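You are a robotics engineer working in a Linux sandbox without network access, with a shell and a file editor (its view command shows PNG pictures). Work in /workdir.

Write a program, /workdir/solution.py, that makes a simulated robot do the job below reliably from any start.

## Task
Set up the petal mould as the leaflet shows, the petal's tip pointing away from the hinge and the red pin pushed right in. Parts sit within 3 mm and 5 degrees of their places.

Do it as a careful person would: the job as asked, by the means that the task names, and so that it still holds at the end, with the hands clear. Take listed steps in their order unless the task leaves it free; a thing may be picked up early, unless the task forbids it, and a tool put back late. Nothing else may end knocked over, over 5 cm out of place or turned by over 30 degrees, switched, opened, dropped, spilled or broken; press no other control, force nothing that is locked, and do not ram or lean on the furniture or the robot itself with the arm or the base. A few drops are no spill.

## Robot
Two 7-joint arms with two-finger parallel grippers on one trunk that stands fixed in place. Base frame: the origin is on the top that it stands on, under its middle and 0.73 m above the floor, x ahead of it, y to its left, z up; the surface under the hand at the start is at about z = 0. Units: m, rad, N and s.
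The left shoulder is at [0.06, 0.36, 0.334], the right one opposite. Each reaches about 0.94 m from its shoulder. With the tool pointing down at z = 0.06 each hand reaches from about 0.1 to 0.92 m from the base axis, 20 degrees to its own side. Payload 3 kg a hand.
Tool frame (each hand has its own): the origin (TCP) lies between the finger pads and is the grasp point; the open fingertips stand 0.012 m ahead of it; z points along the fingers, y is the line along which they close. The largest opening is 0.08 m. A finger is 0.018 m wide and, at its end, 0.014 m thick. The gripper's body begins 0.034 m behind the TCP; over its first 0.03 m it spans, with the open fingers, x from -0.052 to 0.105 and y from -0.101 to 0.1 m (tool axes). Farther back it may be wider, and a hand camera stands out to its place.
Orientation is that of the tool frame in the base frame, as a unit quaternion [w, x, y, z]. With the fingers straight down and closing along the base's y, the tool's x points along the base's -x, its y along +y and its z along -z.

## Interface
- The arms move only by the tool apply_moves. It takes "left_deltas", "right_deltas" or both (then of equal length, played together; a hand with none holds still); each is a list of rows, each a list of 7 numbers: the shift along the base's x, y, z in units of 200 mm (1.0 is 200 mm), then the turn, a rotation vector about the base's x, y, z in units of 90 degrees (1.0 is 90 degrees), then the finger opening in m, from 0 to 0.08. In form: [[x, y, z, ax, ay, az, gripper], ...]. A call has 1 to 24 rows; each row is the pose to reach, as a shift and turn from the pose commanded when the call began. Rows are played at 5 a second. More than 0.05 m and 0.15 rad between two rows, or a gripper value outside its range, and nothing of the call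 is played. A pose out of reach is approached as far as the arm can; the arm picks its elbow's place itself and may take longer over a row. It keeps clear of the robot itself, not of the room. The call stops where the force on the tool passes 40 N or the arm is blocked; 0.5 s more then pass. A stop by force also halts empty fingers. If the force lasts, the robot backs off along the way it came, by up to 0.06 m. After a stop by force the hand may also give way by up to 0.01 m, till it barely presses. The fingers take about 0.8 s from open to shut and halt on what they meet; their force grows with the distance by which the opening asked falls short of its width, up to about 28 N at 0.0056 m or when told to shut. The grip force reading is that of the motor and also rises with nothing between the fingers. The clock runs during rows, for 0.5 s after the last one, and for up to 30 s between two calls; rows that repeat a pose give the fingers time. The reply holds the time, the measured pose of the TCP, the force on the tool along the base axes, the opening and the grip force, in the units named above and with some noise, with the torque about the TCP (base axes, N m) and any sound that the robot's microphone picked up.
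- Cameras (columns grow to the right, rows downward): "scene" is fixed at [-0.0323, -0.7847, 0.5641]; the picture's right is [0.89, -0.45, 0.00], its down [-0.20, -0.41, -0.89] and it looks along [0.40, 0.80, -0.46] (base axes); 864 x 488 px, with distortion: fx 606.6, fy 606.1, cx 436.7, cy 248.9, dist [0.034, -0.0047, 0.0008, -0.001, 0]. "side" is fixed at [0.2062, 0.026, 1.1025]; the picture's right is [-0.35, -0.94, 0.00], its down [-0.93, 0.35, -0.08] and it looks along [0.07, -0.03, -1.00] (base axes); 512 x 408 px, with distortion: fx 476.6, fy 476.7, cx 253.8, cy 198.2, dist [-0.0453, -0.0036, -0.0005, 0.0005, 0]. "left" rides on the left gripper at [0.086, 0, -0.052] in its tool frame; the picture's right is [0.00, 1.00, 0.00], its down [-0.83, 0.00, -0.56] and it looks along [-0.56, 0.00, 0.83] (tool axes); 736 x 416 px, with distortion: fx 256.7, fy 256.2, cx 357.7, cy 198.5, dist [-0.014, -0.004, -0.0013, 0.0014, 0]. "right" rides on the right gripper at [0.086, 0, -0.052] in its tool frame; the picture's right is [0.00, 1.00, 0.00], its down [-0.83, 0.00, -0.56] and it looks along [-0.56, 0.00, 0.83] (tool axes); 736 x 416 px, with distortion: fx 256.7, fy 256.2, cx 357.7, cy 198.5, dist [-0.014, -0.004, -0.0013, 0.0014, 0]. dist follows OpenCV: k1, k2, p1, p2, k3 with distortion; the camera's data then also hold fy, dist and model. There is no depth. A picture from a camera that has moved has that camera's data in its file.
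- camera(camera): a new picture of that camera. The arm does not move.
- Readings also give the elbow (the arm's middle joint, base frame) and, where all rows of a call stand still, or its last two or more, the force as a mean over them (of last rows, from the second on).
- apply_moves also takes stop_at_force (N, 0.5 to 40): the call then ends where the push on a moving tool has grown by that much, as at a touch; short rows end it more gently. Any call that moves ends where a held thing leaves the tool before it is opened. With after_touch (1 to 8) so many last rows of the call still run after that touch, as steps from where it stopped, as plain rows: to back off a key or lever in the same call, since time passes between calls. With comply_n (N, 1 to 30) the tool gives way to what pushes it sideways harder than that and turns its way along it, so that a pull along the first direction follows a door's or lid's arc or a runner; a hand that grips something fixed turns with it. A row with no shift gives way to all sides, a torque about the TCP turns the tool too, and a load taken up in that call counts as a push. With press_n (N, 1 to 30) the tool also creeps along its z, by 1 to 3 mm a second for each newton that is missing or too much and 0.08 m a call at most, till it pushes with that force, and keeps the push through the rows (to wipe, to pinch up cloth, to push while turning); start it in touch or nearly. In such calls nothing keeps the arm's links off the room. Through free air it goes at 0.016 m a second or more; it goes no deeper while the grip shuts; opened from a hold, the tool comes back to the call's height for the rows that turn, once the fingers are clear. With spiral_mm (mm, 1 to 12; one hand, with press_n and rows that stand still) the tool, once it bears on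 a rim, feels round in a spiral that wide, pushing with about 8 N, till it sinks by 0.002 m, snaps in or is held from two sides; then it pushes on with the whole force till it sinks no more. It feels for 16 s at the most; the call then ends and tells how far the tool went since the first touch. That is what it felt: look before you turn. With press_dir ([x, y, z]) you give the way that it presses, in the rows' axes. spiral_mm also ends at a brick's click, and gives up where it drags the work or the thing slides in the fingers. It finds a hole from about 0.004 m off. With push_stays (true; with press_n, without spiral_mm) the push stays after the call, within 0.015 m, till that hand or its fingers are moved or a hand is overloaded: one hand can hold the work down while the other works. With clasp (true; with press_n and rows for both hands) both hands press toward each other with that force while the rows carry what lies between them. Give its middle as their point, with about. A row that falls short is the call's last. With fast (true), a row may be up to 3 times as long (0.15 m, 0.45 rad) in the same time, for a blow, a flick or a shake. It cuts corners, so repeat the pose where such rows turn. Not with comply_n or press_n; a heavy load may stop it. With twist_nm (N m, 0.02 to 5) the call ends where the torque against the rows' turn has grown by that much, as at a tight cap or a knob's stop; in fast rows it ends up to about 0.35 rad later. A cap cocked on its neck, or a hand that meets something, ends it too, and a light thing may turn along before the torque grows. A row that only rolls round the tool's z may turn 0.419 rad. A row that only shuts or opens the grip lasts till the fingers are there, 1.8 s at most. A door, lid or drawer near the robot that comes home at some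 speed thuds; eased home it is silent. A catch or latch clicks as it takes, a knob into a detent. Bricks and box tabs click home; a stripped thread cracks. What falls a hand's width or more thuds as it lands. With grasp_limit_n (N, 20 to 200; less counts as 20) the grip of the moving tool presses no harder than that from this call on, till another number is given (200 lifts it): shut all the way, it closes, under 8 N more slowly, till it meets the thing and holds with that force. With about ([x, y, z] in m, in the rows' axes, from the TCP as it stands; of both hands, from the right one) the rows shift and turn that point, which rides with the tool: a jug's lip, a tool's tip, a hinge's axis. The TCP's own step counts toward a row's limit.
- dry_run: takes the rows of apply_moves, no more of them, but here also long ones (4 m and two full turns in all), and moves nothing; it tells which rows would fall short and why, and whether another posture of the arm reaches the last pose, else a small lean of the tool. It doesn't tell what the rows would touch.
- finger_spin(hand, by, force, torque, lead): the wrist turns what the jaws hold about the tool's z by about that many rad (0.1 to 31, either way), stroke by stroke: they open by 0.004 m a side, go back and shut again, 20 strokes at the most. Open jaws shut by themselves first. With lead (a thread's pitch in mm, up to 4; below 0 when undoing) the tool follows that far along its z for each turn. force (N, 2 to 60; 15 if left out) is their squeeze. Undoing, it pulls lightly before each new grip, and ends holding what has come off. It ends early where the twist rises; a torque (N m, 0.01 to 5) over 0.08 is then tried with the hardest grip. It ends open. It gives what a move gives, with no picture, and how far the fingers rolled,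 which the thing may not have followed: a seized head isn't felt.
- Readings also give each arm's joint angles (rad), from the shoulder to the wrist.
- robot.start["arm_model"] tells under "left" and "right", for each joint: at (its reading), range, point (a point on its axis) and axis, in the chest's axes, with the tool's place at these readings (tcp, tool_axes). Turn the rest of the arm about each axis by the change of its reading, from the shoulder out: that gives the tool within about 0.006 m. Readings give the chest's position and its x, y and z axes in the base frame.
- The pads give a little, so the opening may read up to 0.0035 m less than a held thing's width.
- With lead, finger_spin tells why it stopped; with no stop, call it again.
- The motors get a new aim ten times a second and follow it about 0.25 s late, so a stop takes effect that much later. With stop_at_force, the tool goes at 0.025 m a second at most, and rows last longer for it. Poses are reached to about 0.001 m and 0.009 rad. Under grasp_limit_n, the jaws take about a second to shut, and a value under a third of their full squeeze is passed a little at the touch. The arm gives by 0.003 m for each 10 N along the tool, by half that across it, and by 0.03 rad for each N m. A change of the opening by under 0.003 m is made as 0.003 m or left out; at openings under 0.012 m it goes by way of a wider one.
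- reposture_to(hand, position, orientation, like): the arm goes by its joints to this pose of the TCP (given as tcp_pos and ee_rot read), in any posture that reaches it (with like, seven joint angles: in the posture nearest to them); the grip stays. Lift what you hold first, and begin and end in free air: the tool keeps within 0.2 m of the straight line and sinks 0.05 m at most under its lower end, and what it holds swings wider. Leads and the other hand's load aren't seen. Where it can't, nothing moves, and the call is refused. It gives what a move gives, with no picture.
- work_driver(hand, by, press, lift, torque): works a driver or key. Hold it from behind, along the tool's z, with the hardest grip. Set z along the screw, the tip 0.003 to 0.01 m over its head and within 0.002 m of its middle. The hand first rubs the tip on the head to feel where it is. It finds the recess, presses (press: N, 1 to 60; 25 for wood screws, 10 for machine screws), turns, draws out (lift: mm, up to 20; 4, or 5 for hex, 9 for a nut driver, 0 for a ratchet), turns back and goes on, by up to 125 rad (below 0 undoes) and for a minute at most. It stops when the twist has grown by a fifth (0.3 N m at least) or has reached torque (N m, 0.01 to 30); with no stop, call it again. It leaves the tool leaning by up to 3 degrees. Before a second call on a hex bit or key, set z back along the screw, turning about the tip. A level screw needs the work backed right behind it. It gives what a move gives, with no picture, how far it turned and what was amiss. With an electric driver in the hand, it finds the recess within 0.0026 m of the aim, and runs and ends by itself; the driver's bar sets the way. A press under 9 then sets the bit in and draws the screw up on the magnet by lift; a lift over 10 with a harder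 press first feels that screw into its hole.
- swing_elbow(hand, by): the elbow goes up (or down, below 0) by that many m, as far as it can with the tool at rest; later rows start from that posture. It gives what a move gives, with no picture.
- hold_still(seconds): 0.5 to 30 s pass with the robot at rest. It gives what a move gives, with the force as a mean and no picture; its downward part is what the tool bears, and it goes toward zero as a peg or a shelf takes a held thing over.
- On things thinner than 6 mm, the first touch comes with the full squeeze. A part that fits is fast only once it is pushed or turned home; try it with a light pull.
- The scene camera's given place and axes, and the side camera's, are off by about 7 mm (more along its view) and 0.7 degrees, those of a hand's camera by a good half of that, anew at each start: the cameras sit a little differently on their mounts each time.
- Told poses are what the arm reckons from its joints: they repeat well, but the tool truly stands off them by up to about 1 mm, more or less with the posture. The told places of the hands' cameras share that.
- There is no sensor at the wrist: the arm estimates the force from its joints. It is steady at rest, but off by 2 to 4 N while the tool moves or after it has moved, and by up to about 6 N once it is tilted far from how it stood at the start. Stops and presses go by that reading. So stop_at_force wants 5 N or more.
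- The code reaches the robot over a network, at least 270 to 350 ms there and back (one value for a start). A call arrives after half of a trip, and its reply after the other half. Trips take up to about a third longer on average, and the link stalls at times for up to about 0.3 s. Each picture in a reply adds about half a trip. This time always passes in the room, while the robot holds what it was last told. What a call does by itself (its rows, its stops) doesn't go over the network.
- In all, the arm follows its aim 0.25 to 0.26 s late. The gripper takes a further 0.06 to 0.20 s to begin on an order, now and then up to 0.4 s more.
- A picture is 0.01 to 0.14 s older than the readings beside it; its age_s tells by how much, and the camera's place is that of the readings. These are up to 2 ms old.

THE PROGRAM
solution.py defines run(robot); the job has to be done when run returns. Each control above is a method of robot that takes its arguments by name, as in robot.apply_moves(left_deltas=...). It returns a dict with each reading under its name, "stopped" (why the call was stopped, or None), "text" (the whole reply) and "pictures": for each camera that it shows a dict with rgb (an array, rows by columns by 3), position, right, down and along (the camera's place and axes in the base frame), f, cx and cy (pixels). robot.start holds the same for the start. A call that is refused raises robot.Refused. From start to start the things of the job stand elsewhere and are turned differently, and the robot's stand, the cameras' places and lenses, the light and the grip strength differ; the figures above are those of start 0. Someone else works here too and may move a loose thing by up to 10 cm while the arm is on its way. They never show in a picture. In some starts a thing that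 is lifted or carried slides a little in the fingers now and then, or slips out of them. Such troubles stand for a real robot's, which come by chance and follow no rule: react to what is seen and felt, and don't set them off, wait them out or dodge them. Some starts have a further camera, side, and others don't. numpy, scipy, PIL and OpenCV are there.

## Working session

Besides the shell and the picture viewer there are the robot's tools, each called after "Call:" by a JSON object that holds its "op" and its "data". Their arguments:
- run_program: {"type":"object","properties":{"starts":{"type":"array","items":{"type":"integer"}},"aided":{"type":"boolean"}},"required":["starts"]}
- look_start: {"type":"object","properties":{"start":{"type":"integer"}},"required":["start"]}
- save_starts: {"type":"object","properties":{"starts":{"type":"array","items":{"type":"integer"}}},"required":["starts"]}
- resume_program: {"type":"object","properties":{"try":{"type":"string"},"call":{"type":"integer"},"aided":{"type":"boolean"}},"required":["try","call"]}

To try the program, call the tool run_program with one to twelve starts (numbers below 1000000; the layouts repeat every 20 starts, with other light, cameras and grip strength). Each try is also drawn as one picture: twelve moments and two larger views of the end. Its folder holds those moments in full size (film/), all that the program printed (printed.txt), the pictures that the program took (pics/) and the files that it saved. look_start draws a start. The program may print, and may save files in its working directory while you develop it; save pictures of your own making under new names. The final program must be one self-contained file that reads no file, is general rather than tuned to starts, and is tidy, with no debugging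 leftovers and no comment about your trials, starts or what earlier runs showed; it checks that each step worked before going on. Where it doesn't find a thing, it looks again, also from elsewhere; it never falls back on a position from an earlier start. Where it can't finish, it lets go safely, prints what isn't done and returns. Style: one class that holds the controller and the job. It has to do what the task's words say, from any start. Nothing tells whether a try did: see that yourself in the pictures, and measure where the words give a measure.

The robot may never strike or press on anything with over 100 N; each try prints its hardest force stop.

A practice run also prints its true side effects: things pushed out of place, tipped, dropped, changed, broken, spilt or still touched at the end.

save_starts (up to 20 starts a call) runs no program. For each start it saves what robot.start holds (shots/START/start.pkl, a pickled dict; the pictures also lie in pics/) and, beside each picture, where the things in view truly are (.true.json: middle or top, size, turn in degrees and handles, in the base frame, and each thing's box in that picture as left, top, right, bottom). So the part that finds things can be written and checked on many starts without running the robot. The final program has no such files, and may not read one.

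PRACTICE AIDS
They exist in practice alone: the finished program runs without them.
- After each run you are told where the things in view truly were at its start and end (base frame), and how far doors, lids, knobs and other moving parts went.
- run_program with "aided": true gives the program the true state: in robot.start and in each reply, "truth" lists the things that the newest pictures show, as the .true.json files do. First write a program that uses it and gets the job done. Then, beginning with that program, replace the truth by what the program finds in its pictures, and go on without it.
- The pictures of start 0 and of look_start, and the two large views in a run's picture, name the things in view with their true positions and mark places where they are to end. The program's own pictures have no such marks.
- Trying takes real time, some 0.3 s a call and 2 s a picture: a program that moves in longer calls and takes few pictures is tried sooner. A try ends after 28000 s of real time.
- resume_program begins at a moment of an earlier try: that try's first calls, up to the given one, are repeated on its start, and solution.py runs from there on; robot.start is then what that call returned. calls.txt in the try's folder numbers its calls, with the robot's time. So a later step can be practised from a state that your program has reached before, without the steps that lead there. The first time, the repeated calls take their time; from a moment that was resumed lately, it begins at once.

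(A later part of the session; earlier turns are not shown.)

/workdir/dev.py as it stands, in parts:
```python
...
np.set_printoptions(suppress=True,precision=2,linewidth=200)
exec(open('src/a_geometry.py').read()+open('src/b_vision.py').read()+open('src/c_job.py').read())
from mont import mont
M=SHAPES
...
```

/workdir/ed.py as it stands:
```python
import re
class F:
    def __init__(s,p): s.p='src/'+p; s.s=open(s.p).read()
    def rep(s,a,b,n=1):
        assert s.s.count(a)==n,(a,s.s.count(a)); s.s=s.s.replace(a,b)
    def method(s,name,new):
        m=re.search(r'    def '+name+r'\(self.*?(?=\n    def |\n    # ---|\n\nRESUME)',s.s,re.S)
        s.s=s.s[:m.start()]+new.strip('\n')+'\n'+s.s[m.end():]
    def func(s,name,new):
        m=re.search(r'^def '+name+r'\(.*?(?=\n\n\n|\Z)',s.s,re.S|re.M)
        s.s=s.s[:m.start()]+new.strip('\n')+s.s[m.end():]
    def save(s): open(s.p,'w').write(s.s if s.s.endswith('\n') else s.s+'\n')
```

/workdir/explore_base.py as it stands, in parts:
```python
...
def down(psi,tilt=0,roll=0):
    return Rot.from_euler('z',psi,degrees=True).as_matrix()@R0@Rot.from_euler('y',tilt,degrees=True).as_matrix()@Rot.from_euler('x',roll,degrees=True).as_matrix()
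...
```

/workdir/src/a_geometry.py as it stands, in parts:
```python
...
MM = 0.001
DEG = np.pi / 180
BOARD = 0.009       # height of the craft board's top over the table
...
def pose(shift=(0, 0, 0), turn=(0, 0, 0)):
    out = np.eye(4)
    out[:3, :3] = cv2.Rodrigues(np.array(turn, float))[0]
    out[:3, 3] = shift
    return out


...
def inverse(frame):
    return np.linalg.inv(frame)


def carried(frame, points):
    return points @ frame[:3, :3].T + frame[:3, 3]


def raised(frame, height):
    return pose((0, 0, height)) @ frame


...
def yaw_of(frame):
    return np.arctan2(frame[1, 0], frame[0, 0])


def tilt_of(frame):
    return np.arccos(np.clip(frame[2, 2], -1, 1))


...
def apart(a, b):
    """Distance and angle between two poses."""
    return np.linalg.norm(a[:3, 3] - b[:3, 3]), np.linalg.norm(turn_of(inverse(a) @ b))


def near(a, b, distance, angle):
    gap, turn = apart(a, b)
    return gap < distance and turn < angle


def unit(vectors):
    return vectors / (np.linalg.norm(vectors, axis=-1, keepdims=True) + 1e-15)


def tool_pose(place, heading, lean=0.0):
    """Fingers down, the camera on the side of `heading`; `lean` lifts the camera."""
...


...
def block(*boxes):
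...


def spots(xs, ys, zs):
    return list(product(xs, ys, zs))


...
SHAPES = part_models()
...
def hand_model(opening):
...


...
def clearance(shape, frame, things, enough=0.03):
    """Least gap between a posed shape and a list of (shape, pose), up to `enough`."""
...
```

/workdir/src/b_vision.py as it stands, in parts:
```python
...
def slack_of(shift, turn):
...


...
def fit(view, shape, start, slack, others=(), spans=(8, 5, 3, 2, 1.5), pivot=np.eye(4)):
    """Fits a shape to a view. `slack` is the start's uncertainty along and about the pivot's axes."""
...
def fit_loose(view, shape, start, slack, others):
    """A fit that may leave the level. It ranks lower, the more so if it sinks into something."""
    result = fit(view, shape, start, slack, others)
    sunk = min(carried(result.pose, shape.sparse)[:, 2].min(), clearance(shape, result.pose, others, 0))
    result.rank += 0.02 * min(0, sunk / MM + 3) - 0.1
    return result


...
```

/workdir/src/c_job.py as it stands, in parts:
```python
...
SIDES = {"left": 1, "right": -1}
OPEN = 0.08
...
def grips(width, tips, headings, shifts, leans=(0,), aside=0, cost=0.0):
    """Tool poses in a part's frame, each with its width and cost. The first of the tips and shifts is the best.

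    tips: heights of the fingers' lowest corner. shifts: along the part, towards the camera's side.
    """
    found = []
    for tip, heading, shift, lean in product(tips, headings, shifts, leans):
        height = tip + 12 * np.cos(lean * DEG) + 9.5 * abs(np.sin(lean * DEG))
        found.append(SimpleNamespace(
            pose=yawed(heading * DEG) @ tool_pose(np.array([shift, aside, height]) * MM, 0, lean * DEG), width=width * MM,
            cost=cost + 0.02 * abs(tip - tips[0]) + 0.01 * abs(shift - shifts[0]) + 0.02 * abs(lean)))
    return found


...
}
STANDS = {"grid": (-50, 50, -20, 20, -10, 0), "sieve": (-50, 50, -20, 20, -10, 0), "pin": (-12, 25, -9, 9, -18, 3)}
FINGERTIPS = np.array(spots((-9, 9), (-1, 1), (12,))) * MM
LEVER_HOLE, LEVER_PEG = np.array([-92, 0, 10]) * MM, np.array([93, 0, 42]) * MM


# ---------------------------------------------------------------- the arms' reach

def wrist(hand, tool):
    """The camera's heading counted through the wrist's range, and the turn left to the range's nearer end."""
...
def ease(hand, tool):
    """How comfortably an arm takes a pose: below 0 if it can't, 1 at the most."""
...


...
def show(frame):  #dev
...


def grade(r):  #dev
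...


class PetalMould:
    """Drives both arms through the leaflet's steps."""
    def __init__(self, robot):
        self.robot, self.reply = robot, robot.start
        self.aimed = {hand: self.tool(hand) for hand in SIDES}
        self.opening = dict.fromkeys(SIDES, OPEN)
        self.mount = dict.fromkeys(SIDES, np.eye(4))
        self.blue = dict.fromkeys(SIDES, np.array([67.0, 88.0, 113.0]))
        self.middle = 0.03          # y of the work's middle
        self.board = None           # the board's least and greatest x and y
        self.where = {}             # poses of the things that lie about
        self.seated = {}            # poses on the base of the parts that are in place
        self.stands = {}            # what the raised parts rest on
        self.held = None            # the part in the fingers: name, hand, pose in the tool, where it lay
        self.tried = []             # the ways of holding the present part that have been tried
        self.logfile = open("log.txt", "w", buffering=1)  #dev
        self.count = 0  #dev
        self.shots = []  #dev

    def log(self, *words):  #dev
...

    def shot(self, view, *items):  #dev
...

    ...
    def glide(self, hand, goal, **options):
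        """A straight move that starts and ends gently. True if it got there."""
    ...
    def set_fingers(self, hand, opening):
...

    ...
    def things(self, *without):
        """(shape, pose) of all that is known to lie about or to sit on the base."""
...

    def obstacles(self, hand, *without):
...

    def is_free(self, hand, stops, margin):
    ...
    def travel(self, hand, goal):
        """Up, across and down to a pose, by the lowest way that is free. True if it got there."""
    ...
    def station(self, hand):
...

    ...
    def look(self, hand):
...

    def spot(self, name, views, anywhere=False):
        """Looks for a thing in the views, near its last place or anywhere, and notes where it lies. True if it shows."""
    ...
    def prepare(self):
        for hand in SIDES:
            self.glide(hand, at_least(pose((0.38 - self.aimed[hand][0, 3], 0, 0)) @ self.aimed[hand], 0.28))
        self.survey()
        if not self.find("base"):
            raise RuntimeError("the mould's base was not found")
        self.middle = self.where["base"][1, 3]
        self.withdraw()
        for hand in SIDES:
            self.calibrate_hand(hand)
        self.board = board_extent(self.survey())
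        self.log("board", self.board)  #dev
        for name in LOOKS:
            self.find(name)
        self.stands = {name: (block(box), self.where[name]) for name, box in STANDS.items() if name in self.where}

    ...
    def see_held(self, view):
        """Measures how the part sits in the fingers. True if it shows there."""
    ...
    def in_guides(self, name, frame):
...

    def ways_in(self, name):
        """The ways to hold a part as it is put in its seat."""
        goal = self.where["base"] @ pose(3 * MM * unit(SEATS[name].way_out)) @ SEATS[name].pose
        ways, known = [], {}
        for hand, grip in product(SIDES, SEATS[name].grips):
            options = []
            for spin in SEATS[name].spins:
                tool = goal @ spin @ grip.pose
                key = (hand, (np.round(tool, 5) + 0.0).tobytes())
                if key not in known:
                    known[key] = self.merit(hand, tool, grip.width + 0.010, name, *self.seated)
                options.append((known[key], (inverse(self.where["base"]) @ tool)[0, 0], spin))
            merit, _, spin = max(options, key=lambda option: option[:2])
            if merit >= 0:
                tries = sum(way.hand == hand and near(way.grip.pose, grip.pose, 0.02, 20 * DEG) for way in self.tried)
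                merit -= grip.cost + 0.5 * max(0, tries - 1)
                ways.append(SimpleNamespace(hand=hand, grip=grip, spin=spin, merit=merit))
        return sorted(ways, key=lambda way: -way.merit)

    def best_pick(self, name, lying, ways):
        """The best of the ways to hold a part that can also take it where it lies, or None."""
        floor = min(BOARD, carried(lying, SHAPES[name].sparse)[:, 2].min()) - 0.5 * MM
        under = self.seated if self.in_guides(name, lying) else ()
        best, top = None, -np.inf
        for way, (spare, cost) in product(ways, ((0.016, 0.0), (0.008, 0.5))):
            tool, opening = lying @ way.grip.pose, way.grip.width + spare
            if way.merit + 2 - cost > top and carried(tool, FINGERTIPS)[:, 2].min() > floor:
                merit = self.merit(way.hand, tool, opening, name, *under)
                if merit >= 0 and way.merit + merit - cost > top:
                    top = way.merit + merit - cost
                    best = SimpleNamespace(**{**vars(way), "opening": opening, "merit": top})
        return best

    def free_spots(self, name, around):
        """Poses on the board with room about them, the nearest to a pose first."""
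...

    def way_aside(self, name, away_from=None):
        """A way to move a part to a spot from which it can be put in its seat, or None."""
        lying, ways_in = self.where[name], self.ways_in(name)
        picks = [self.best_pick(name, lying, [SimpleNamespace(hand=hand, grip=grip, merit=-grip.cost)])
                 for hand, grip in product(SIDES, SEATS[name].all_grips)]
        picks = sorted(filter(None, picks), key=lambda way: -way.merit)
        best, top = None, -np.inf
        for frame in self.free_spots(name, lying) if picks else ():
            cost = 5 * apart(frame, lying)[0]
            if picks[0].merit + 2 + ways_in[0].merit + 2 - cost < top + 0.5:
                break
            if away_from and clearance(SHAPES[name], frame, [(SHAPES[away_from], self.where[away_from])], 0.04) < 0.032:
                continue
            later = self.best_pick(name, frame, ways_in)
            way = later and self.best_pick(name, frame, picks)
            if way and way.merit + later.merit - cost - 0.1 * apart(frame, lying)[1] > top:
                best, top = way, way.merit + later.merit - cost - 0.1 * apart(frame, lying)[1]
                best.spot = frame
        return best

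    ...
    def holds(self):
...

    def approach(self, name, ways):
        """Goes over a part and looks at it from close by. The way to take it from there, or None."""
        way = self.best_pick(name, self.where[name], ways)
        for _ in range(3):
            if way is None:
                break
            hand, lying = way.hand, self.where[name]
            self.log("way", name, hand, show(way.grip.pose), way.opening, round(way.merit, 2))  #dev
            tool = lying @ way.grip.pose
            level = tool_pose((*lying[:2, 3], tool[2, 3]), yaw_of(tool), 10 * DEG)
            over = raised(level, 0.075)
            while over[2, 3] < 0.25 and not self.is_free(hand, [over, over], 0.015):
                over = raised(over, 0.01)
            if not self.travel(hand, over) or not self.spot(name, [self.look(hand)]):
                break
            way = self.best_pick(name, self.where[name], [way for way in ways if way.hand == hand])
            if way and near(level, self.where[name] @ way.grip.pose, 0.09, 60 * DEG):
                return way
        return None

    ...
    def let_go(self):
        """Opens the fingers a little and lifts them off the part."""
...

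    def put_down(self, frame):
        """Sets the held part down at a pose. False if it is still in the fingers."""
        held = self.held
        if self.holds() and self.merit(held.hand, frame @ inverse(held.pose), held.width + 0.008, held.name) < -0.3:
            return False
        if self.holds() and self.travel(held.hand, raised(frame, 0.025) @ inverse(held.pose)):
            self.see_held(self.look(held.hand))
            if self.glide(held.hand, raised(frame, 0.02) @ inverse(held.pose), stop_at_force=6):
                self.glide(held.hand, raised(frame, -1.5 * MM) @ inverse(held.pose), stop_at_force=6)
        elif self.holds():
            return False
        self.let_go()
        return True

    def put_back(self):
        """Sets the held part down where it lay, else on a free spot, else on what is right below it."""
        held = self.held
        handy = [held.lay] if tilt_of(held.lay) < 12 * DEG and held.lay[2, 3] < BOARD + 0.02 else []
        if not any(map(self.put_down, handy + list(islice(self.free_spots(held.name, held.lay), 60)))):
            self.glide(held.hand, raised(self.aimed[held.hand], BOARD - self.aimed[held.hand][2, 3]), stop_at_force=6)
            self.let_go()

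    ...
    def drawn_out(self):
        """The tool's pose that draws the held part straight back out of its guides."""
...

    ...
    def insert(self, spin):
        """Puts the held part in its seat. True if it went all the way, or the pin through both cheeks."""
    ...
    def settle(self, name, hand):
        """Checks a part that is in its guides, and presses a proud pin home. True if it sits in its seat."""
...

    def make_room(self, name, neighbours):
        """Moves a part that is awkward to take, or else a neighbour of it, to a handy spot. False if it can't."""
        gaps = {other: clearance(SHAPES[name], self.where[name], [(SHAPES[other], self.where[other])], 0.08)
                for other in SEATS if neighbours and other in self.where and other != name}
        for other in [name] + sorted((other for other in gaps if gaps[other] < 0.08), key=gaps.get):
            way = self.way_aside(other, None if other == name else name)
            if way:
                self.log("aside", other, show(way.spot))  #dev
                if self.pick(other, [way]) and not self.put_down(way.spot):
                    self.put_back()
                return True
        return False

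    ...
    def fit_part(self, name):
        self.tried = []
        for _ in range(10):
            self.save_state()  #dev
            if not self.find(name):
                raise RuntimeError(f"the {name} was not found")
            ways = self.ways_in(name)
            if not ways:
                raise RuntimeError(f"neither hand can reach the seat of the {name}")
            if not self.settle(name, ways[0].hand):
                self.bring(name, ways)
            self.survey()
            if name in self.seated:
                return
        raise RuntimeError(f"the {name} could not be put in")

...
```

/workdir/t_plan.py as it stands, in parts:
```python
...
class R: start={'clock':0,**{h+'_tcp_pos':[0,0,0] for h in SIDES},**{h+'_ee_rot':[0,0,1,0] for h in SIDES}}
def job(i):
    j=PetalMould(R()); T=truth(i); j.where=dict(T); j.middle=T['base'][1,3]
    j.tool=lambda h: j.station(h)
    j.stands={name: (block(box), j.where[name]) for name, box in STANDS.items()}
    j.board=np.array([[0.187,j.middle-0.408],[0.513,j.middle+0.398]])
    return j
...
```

View /workdir/v/m.png

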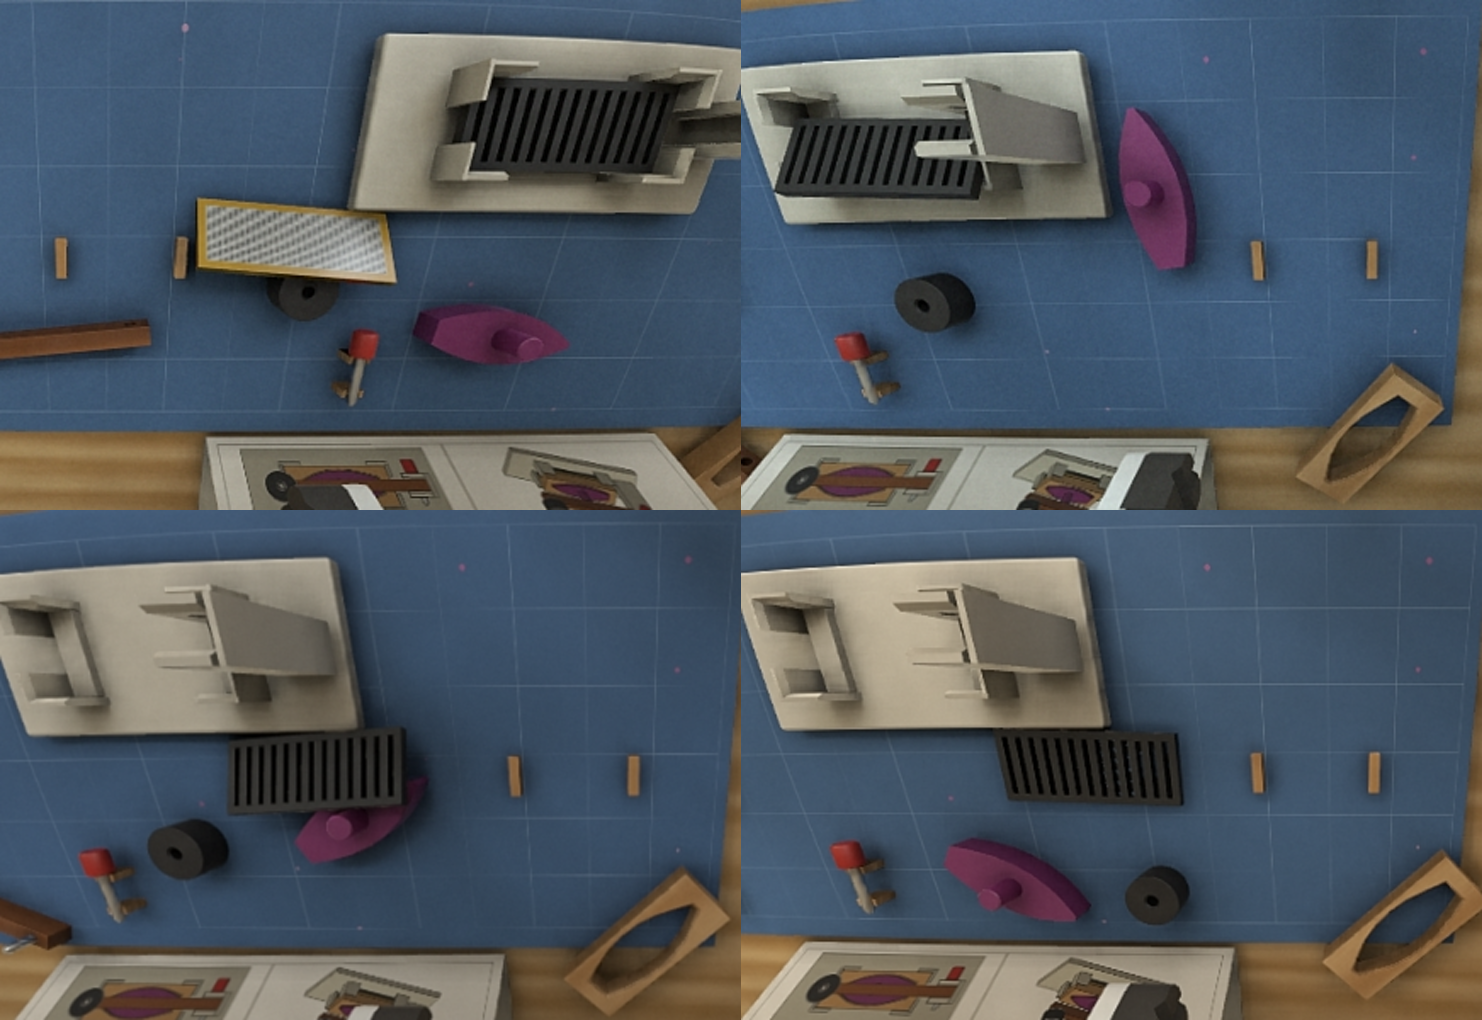

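```bash
cd /workdir; python3 - <<'E'
from ed import F
f=F('c_job.py')
f.rep('''STANDS = {"grid": (-50, 50, -20, 20, -10, 0), "sieve": (-50, 50, -20, 20, -10, 0), "pin": (-12, 25, -9, 9, -18, 3)}
FINGERTIPS = np.array(spots((-9, 9), (-1, 1), (12,))) * MM
''','''SUPPORTS = block((-51, -39, -17, 17, -10, 0), (39, 51, -17, 17, -10, 0))
STANDS = {"grid": SUPPORTS, "sieve": SUPPORTS, "pin": block((-12, 25, -9, 9, -18, 3))}
''')
f.rep("self.stands = {name: (block(box), self.where[name]) for name, box in STANDS.items() if name in self.where}",
      "self.stands = {name: (stand, self.where[name]) for name, stand in STANDS.items() if name in self.where}")
f.rep('''width=width * MM,
''','''width=width * MM, rough=False,
''')
f.rep('''

# ---------------------------------------------------------------- the arms' reach''','''

def resting(shape, grip, width):
    """The most upright pose, from its place on the board, in which a gripped part can be set down."""
    upward, fingers = -grip[:3, 2], hand_model(round(width, 2)).sparse
    turn = unit(np.cross(upward, (0, 0, 1))) * np.arccos(np.clip(upward[2], -1, 1))
    for share in np.linspace(0, 1, 11):
        slant = pose(turn=share * turn)
        tool, low = slant @ grip, lowest(shape.sparse, slant)
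        if tilt_of(tool) > 135 * DEG and lowest(fingers, tool) > low - 3 * MM:
            break
    return raised(slant, shape.sparse[:, 2].min() - low)


def pinched(points, normals, x, tips):
    """Where fingers at an x, with their tips at a z, would close on the points: (middle, width, bite), or None."""
    zone = (np.abs(points[:, 0] - x) < 8 * MM) & (points[:, 2] < tips)
    points, normals, contacts = points[zone], normals[zone], []
    for side in (1, -1):
        touching = side * points[:, 1] > (side * points[:, 1]).max() - 0.6 * MM
        facing = ((side * normals[..., 1] > 0.8) & (np.abs(normals[..., 0]) < 0.25)).any(1)
        on_pad = points[touching & facing & (points[:, 2] > tips - 0.021)]
        if not len(on_pad):
            return None
        contacts.append(np.r_[on_pad[:, :2].mean(0), on_pad[:, 2].min()])
    along, width, deeper = contacts[0] - contacts[1]
    bite = tips - max(contacts[0][2], contacts[1][2])
    if 5 * MM < width < 0.07 and np.hypot(along, deeper) < 0.45 * width and bite > 2.5 * MM:
        return (contacts[0][1] + contacts[1][1]) / 2, width, bite
    return None


def rough_grips(shape, lying):
    """Grips worked out from its shape for a part that lies awkwardly. They only serve to move it aside."""
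    level_axes = [np.arctan2(axis[1], axis[0]) for axis in lying[:3, :3].T if abs(axis[2]) < 0.7]
    found = []
    for turn, lean in product(range(0, 360, 30), (0, 20, -20, 40, -40)):
        frame = inverse(lying) @ tool_pose(carried(lying, shape.points.mean(0)), level_axes[0] + turn * DEG, lean * DEG)
        points = carried(inverse(frame), shape.points)
        normals = np.stack([shape.face1, shape.face2], axis=1) @ frame[:3, :3]
        for x in np.arange(points[:, 0].min() + 3 * MM, points[:, 0].max(), 7 * MM):
            top = points[np.abs(points[:, 0] - x) < 8 * MM, 2].min()
            for tips in top + np.array((4, 6, 9, 13, 17, 21, 26, 32)) * MM:
                if pinch := pinched(points, normals, x, tips):
                    y, width, bite = pinch
                    grip = frame @ pose((x, y, tips - 12 * MM))
                    cost = 10 * abs(x) + 0.012 * abs(lean) + 0.15 * max(0, 8 - bite / MM)
                    cost += 0.04 * max(0, tilt_of(resting(shape, grip, width)) / DEG - 25)
                    found.append(SimpleNamespace(pose=grip, width=width, rough=True, cost=cost))
    return found


def any_hand(holds, hands):
    return sorted((SimpleNamespace(hand=hand, grip=grip, merit=-grip.cost) for hand, grip in product(hands, holds)),
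                  key=lambda way: -way.merit)


# ---------------------------------------------------------------- the arms' reach''')
f.rep('''        self.tried = []             # the ways of holding the present part that have been tried
''','''        self.tried = []             # the parts that have been gone for, each with the way to hold it
''')
f.method('merit','''
    def merit(self, hand, tool, opening, *without, margin=0.003):
        """How good a place for a gripping hand this is: below 0 if it is none, 2 at the most."""
        comfort = min(ease(hand, tool), ((tool[1, 3] - self.middle) * SIDES[hand] + 0.3) / 0.2)
        if comfort < 0:
            return comfort
        shape = hand_model(round(min(opening, OPEN), 3))
        room = (clearance(shape, tool, self.obstacles(hand, *without), margin + 0.009) - margin) / 0.009
        return room if room < 0 else room + comfort
''')
f.rep('''                tries = sum(way.hand == hand and near(way.grip.pose, grip.pose, 0.02, 20 * DEG) for way in self.tried)
                merit -= grip.cost + 0.5 * max(0, tries - 1)
                ways.append(SimpleNamespace(hand=hand, grip=grip, spin=spin, merit=merit))''','''                ways.append(SimpleNamespace(hand=hand, grip=grip, spin=spin, merit=merit - grip.cost))''')
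f.method('best_pick','''
    def best_pick(self, name, lying, ways, *without):
        """The best of the ways to hold a part that can also take it where it lies, or None."""
        floor = min(BOARD, lowest(SHAPES[name].sparse, lying)) - 0.5 * MM
        under = self.seated if self.in_guides(name, lying) else ()
        best, top = None, -np.inf
        for way, (spare, cost) in product(ways, ((0.016, 0.0), (0.008, 0.5))):
            tool, opening = lying @ way.grip.pose, round(min(way.grip.width + spare, OPEN), 3)
            if way.merit + 2 - cost <= top or lowest(hand_model(opening).sparse, tool) < floor:
                continue
            if way.grip.rough:
                merit = self.merit(way.hand, tool, opening, margin=0.5 * MM)
            else:
                merit = self.merit(way.hand, tool, opening, name, *under, *without)
            tries = sum((part, old.hand) == (name, way.hand) and near(old.grip.pose, way.grip.pose, 0.02, 15 * DEG)
                        for part, old in self.tried)
            total = way.merit + merit - cost - 0.5 * max(0, tries - 1)
            if merit >= 0 and total > top:
                best, top = SimpleNamespace(**{**vars(way), "opening": opening, "merit": total}), total
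        return best
''')
f.rep('''    def way_aside(self, name, away_from=None):''','''    def way_aside(self, name, hands, away_from=None):''')
f.rep('''        picks = [self.best_pick(name, lying, [SimpleNamespace(hand=hand, grip=grip, merit=-grip.cost)])
                 for hand, grip in product(SIDES, SEATS[name].all_grips)]
''','''        picks = [self.best_pick(name, lying, [way]) for way in any_hand(SEATS[name].all_grips, hands)]
''')
f.method('approach','''
    def approach(self, name, plan):
        """Goes over a part and looks at it from close by. The way to take it from there, or None.

        plan: gives the best way to take the part as it now lies, with one of the given hands.
        """
        way = plan(SIDES)
        for _ in range(3):
            if way is None:
                break
            hand, lying = way.hand, self.where[name]
            self.tried.append((name, way))
            self.log("way", name, hand, show(way.grip.pose), way.opening, round(way.merit, 2), "ROUGH" * way.grip.rough)  #dev
            tool = lying @ way.grip.pose
            level = tool_pose((*lying[:2, 3], tool[2, 3]), yaw_of(tool), 10 * DEG)
            over = raised(level, 0.075)
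            while over[2, 3] < 0.25 and not self.is_free(hand, [over, over], 0.015):
                over = raised(over, 0.01)
            if not self.travel(hand, over) or not self.spot(name, [self.look(hand)]):
                break
            way = plan([hand])
            if way and near(level, self.where[name] @ way.grip.pose, 0.12, 70 * DEG):
                return way
        return None
''')
f.method('pick','''
    def pick(self, name, plan):
        """Grips and lifts a part. The way in which it is held, or None."""
        way = self.approach(name, plan)
        if way is None:
            return None
        hand, grip = way.hand, way.grip
        self.set_fingers(hand, way.opening)
        backward = pose((0, 0, -0.04)) if grip.rough else inverse(grip.pose) @ raised(grip.pose, 0.04)
        if not self.travel(hand, self.where[name] @ grip.pose @ backward):
            return None
        self.glide(hand, self.where[name] @ grip.pose, stop_at_force=8)
        view = self.look(hand)
        seen = fit(view, SHAPES[name], self.where[name], slack_of((2, 2, 1), (0.5, 0.5, 1)), self.things(name))
        self.log("check", view.number, show(inverse(self.where[name]) @ seen.pose), grade(seen))  #dev
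        self.shot(view, (name, seen.pose))  #dev
        if seen.edges > 0.5 and near(self.tool(hand), seen.pose @ grip.pose, 4 * MM, 4 * DEG):
            self.where[name] = seen.pose
            if not near(self.tool(hand), seen.pose @ grip.pose, 1.3 * MM, 1.5 * DEG):
                self.glide(hand, seen.pose @ grip.pose, stop_at_force=8)
            self.set_fingers(hand, 0.0)
            self.held = SimpleNamespace(name=name, hand=hand, width=self.width(hand) + 1.5 * MM,
                                        lay=seen.pose, pose=inverse(self.tool(hand)) @ seen.pose)
            gripped = abs(self.held.width - grip.width) < (0.3 * grip.width if grip.rough else 3.5 * MM)
            clear = self.drawn_out() if self.in_guides(name, seen.pose) else raised(self.aimed[hand], 0.02)
            if gripped and self.glide(hand, clear) and self.holds():
                del self.where[name]
                return way
            self.held = None
            self.set_fingers(hand, way.opening)
        self.glide(hand, self.aimed[hand] @ backward)
        return None
''')
f.method('put_down','''
    def put_down(self, frame):
        """Sets the held part down at a pose, or lets go if it has slipped. False if it is still in the fingers."""
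        held = self.held
        if self.holds() and self.merit(held.hand, frame @ inverse(held.pose), held.width + 0.008, held.name, margin=0) < 0:
            return False
        if self.holds() and self.travel(held.hand, raised(frame, 0.025) @ inverse(held.pose)):
            self.see_held(self.look(held.hand))
            if self.glide(held.hand, raised(frame, 0.02) @ inverse(held.pose), stop_at_force=6):
                self.glide(held.hand, raised(frame, -1.5 * MM) @ inverse(held.pose), stop_at_force=6)
        elif self.holds():
            return False
        self.let_go()
        return True
''')
f.method('put_back','''
    def put_aside(self):
        """Sets the held part down on a free spot, by choice a handy one, or else on what is right below it."""
        held = self.held
        slant = resting(SHAPES[held.name], inverse(held.pose), held.width)
        ways, now = self.ways_in(held.name), self.tool(held.hand) @ held.pose

        def worth(frame):
            here = self.merit(held.hand, frame @ slant @ inverse(held.pose), held.width + 0.01, held.name)
            later = here >= 0 and self.best_pick(held.name, frame, ways)
            return here + (later.merit if later else 0) - 5 * apart(frame, now)[0] if here >= 0 else -np.inf

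        frames = sorted(islice(self.free_spots(held.name, now), 200), key=worth, reverse=True)
        self.log("NOTE put aside", held.name, show(slant), frames and show(frames[0]))  #dev
        if not any(self.put_down(frame @ slant) for frame in frames[:20]):
            self.glide(held.hand, raised(self.aimed[held.hand], BOARD - self.aimed[held.hand][2, 3]), stop_at_force=6)
            self.let_go()

    def put_back(self):
        """Sets the held part down where it lay, if that was a steady place."""
        lay = self.held.lay
        if not self.holds():
            self.let_go()
        elif tilt_of(lay) > 8 * DEG or lay[2, 3] > BOARD + 0.02 or not self.put_down(lay):
            self.put_aside()
''')
f.method('make_room','''
    def move_aside(self, name, away_from=None):
        """Tries to move a part to a handy spot. False if there is no way to."""
        def plan(hands):
            return self.way_aside(name, hands, away_from)

        if plan(SIDES) is None:
            return False
        self.log("aside", name, show(plan(SIDES).spot))  #dev
        if (way := self.pick(name, plan)) and not self.put_down(way.spot):
            self.put_aside()
        return True

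    def dig_out(self, name):
        """Tries to take an awkwardly lying part however it can be, and to lay it down flat. False if there is no way to."""
        def plan(hands):
            return self.best_pick(name, self.where[name], any_hand(rough_grips(SHAPES[name], self.where[name]), hands))

        if plan(SIDES) is None:
            return False
        if self.pick(name, plan):
            self.put_aside()
        return True

    def make_room(self, name):
        """Moves a part that can't be taken to its seat as it lies, or a neighbour of it. False if it can't."""
        lying, ways = self.where[name], any_hand(SEATS[name].all_grips, SIDES)
        gaps = {other: clearance(SHAPES[name], lying, [(SHAPES[other], self.where[other])], 0.08)
                for other in SEATS if other in self.where and other != name}
        neighbours = sorted((other for other in gaps if gaps[other] < 0.08), key=gaps.get)
        in_the_way = [other for other in neighbours if tilt_of(lying) < 8 * DEG and self.best_pick(name, lying, ways, other)]
        return (self.move_aside(name) or any(self.move_aside(other, name) for other in in_the_way)
                or any(map(self.dig_out, [name] + neighbours)))
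''')
f.method('bring','''
    def bring(self, name, ways, first):
        """One attempt to take a part to its seat, or else to where it is easier to take."""
        def plan(hands):
            return self.best_pick(name, self.where[name], [way for way in ways if way.hand in hands])

        way = plan(SIDES)
        if way is None:
            if not self.make_room(name):
                raise RuntimeError(f"there is no room to take the {name}")
        elif first and way.merit < ways[0].merit + 0.7 and self.move_aside(name):
            return
        elif way := self.pick(name, plan):
            if self.insert(way.spin):
                self.let_go()
                self.settle(name, way.hand)
            else:
                self.put_back()
''')
f.rep('''        self.tried = []
        for _ in range(10):''','''        for attempt in range(14):''')
f.rep("self.bring(name, ways)","self.bring(name, ways, first=attempt == 0)")
f.save()
f=F('a_geometry.py')
f.rep('''def raised(frame''','''def lowest(points, frame):
    return carried(frame, points)[:, 2].min()


def raised(frame''')
f.save()
f=F('b_vision.py')
f.rep("carried(result.pose, shape.sparse)[:, 2].min()","lowest(shape.sparse, result.pose)")
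f.save()
E
cat > t_dig.py <<'E'
from dev import *
import sys
from t_plan import R
def load(f):
    j=PetalMould(R()); vars(j).update(pickle.load(open(f,'rb'))); j.tool=lambda h: j.station(h)
    j.stands={n:(STANDS[n],T) for n,(s,T) in j.stands.items()}
    return j
def desc(w,j,n):
    t=j.where[n]@w.grip.pose
    return f'{w.hand} tcp {np.round(t[:3,3]*1000)} head {np.degrees(yaw_of(t)):.0f} tilt {180-np.degrees(tilt_of(t)):.0f} w {w.grip.width*1000:.0f} o {w.opening*1000:.0f} cost {w.grip.cost:.1f} m {w.merit:.1f} rough {w.grip.rough}'
if __name__=='__main__':
  for a in sys.argv[1:]:
    f=a if a.endswith('pkl') else sorted(glob.glob(f'runs/{a}/state*.pkl'),key=lambda f:int(f.split('state')[1][:-4]))[-1]
    j=load(f); n=[n for n in SEATS if n not in j.seated][0]; t=time.time()
    def pick(o,plan):
        w=plan(SIDES); print('   pick',o,desc(w,j,o),'rest %.0f'%np.degrees(tilt_of(resting(M[o],w.grip.pose,w.grip.width))))
    j.pick=pick
    print(f,n,show(j.where[n])); j.bring(n,j.ways_in(n),False); print('   %.0fs'%(time.time()-t))
    t=time.time(); G=rough_grips(M[n],j.where[n]); t1=time.time()-t; w=j.best_pick(n,j.where[n],any_hand(G,SIDES)); print('   rough',len(G),w and desc(w,j,n),'%.1f %.1f'%(t1,time.time()-t))
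E
sed -i 's/(block(box), j.where\[name\])/(box, j.where[name])/' t_plan.py
python3 t_dig.py 016_start60 016_start62 016_start63 016_start67 015_start52
```

```text
runs/016_start60/state128.pkl sieve [ 351.64 -137.47   25.78   85.54   37.27]
   pick weight right tcp [ 393. -123.   24.] head -1 tilt 20 w 44 o 60 cost 0.3 m 1.5 rough True rest 0
   7s
   rough 0 None 0.2 0.2
runs/016_start62/state226.pkl grid [289.07  27.42  40.87  87.81  30.  ]
   pick grid right tcp [286.  11.  45.] head -92 tilt 20 w 52 o 68 cost 1.2 m 0.2 rough True rest 14
   1s
   rough 6 right tcp [286.  11.  45.] head -92 tilt 20 w 52 o 68 cost 1.2 m 0.2 rough True 0.3 0.3
runs/016_start63/state204.pkl grid [360.17  79.94  25.17  94.01  22.65]
   pick plunger left tcp [400. 106.  60.] head -1 tilt 0 w 18 o 34 cost 0.1 m 1.8 rough True rest 0
   4s
   rough 233 None 0.3 1.5
runs/016_start67/state191.pkl grid [361.45 143.14   8.93  88.01   0.06]
   pick grid left tcp [364. 206.  25.] head 88 tilt 20 w 56 o 72 cost 1.1 m 0.7 rough True rest 0
   4s
   rough 1398 left tcp [364. 206.  25.] head 88 tilt 20 w 56 o 72 cost 1.1 m 0.7 rough True 0.7 1.8
runs/015_start52/state90.pkl grid [312.96 189.65  14.38 165.74  14.12]
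   pick grid left tcp [362. 178.  24.] head -14 tilt 20 w 56 o 72 cost 1.0 m 0.8 rough True rest 8
   4s
   rough 637 left tcp [362. 178.  24.] head -14 tilt 20 w 56 o 72 cost 1.0 m 0.8 rough True 0.5 1.8
```

```bash
cd /workdir && ls && wc -l src/*.py && cat build.sh
```

```text
__pycache__
base.pkl
build.sh
cal1.py
cal3.npy
cal4.npz
cal4b.npz
dev.py
ed.py
ev.sh
explore_base.py
fitbase.py
fitparts.py
fk.py
geo.py
lg.sh
log.txt
mont.py
ov.py
pics
runs
shape.py
shots
solution.py
src
start0
t.py
t_dig.py
t_dim.py
t_find.py
t_held.py
t_lay.py
t_leaf.py
t_pin.py
t_plan.py
v
  276 src/a_geometry.py
  392 src/b_vision.py
  868 src/c_job.py
 1536 total
#!/bin/bash
# build.sh [final | dev [RUN/stateN.pkl]] ; DROPS=p build.sh injects drops
cd /workdir
if [ "$1" = final ]; then
  cat src/a_geometry.py src/b_vision.py src/c_job.py | grep -v '#dev$' | sed 's/#final //' | python3 -c "
import sys,re
s=sys.stdin.read()
s=re.sub(r'\n{4,}','\n\n\n',s); s=re.sub(r'\n{3,}(    \S)',r'\n\n\1',s)
sys.stdout.write(s)" > solution.py
else cat src/a_geometry.py src/b_vision.py src/c_job.py > solution.py; fi
if [ -n "$2" ]; then sed -i "s#^RESUME = None#RESUME = '/workdir/runs/$2'#" solution.py; fi
if [ -n "$DROPS" ]; then sed -i "s#^DROPS = 0#DROPS = $DROPS#" solution.py; fi
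python3 -m py_compile solution.py && wc -l solution.py
```

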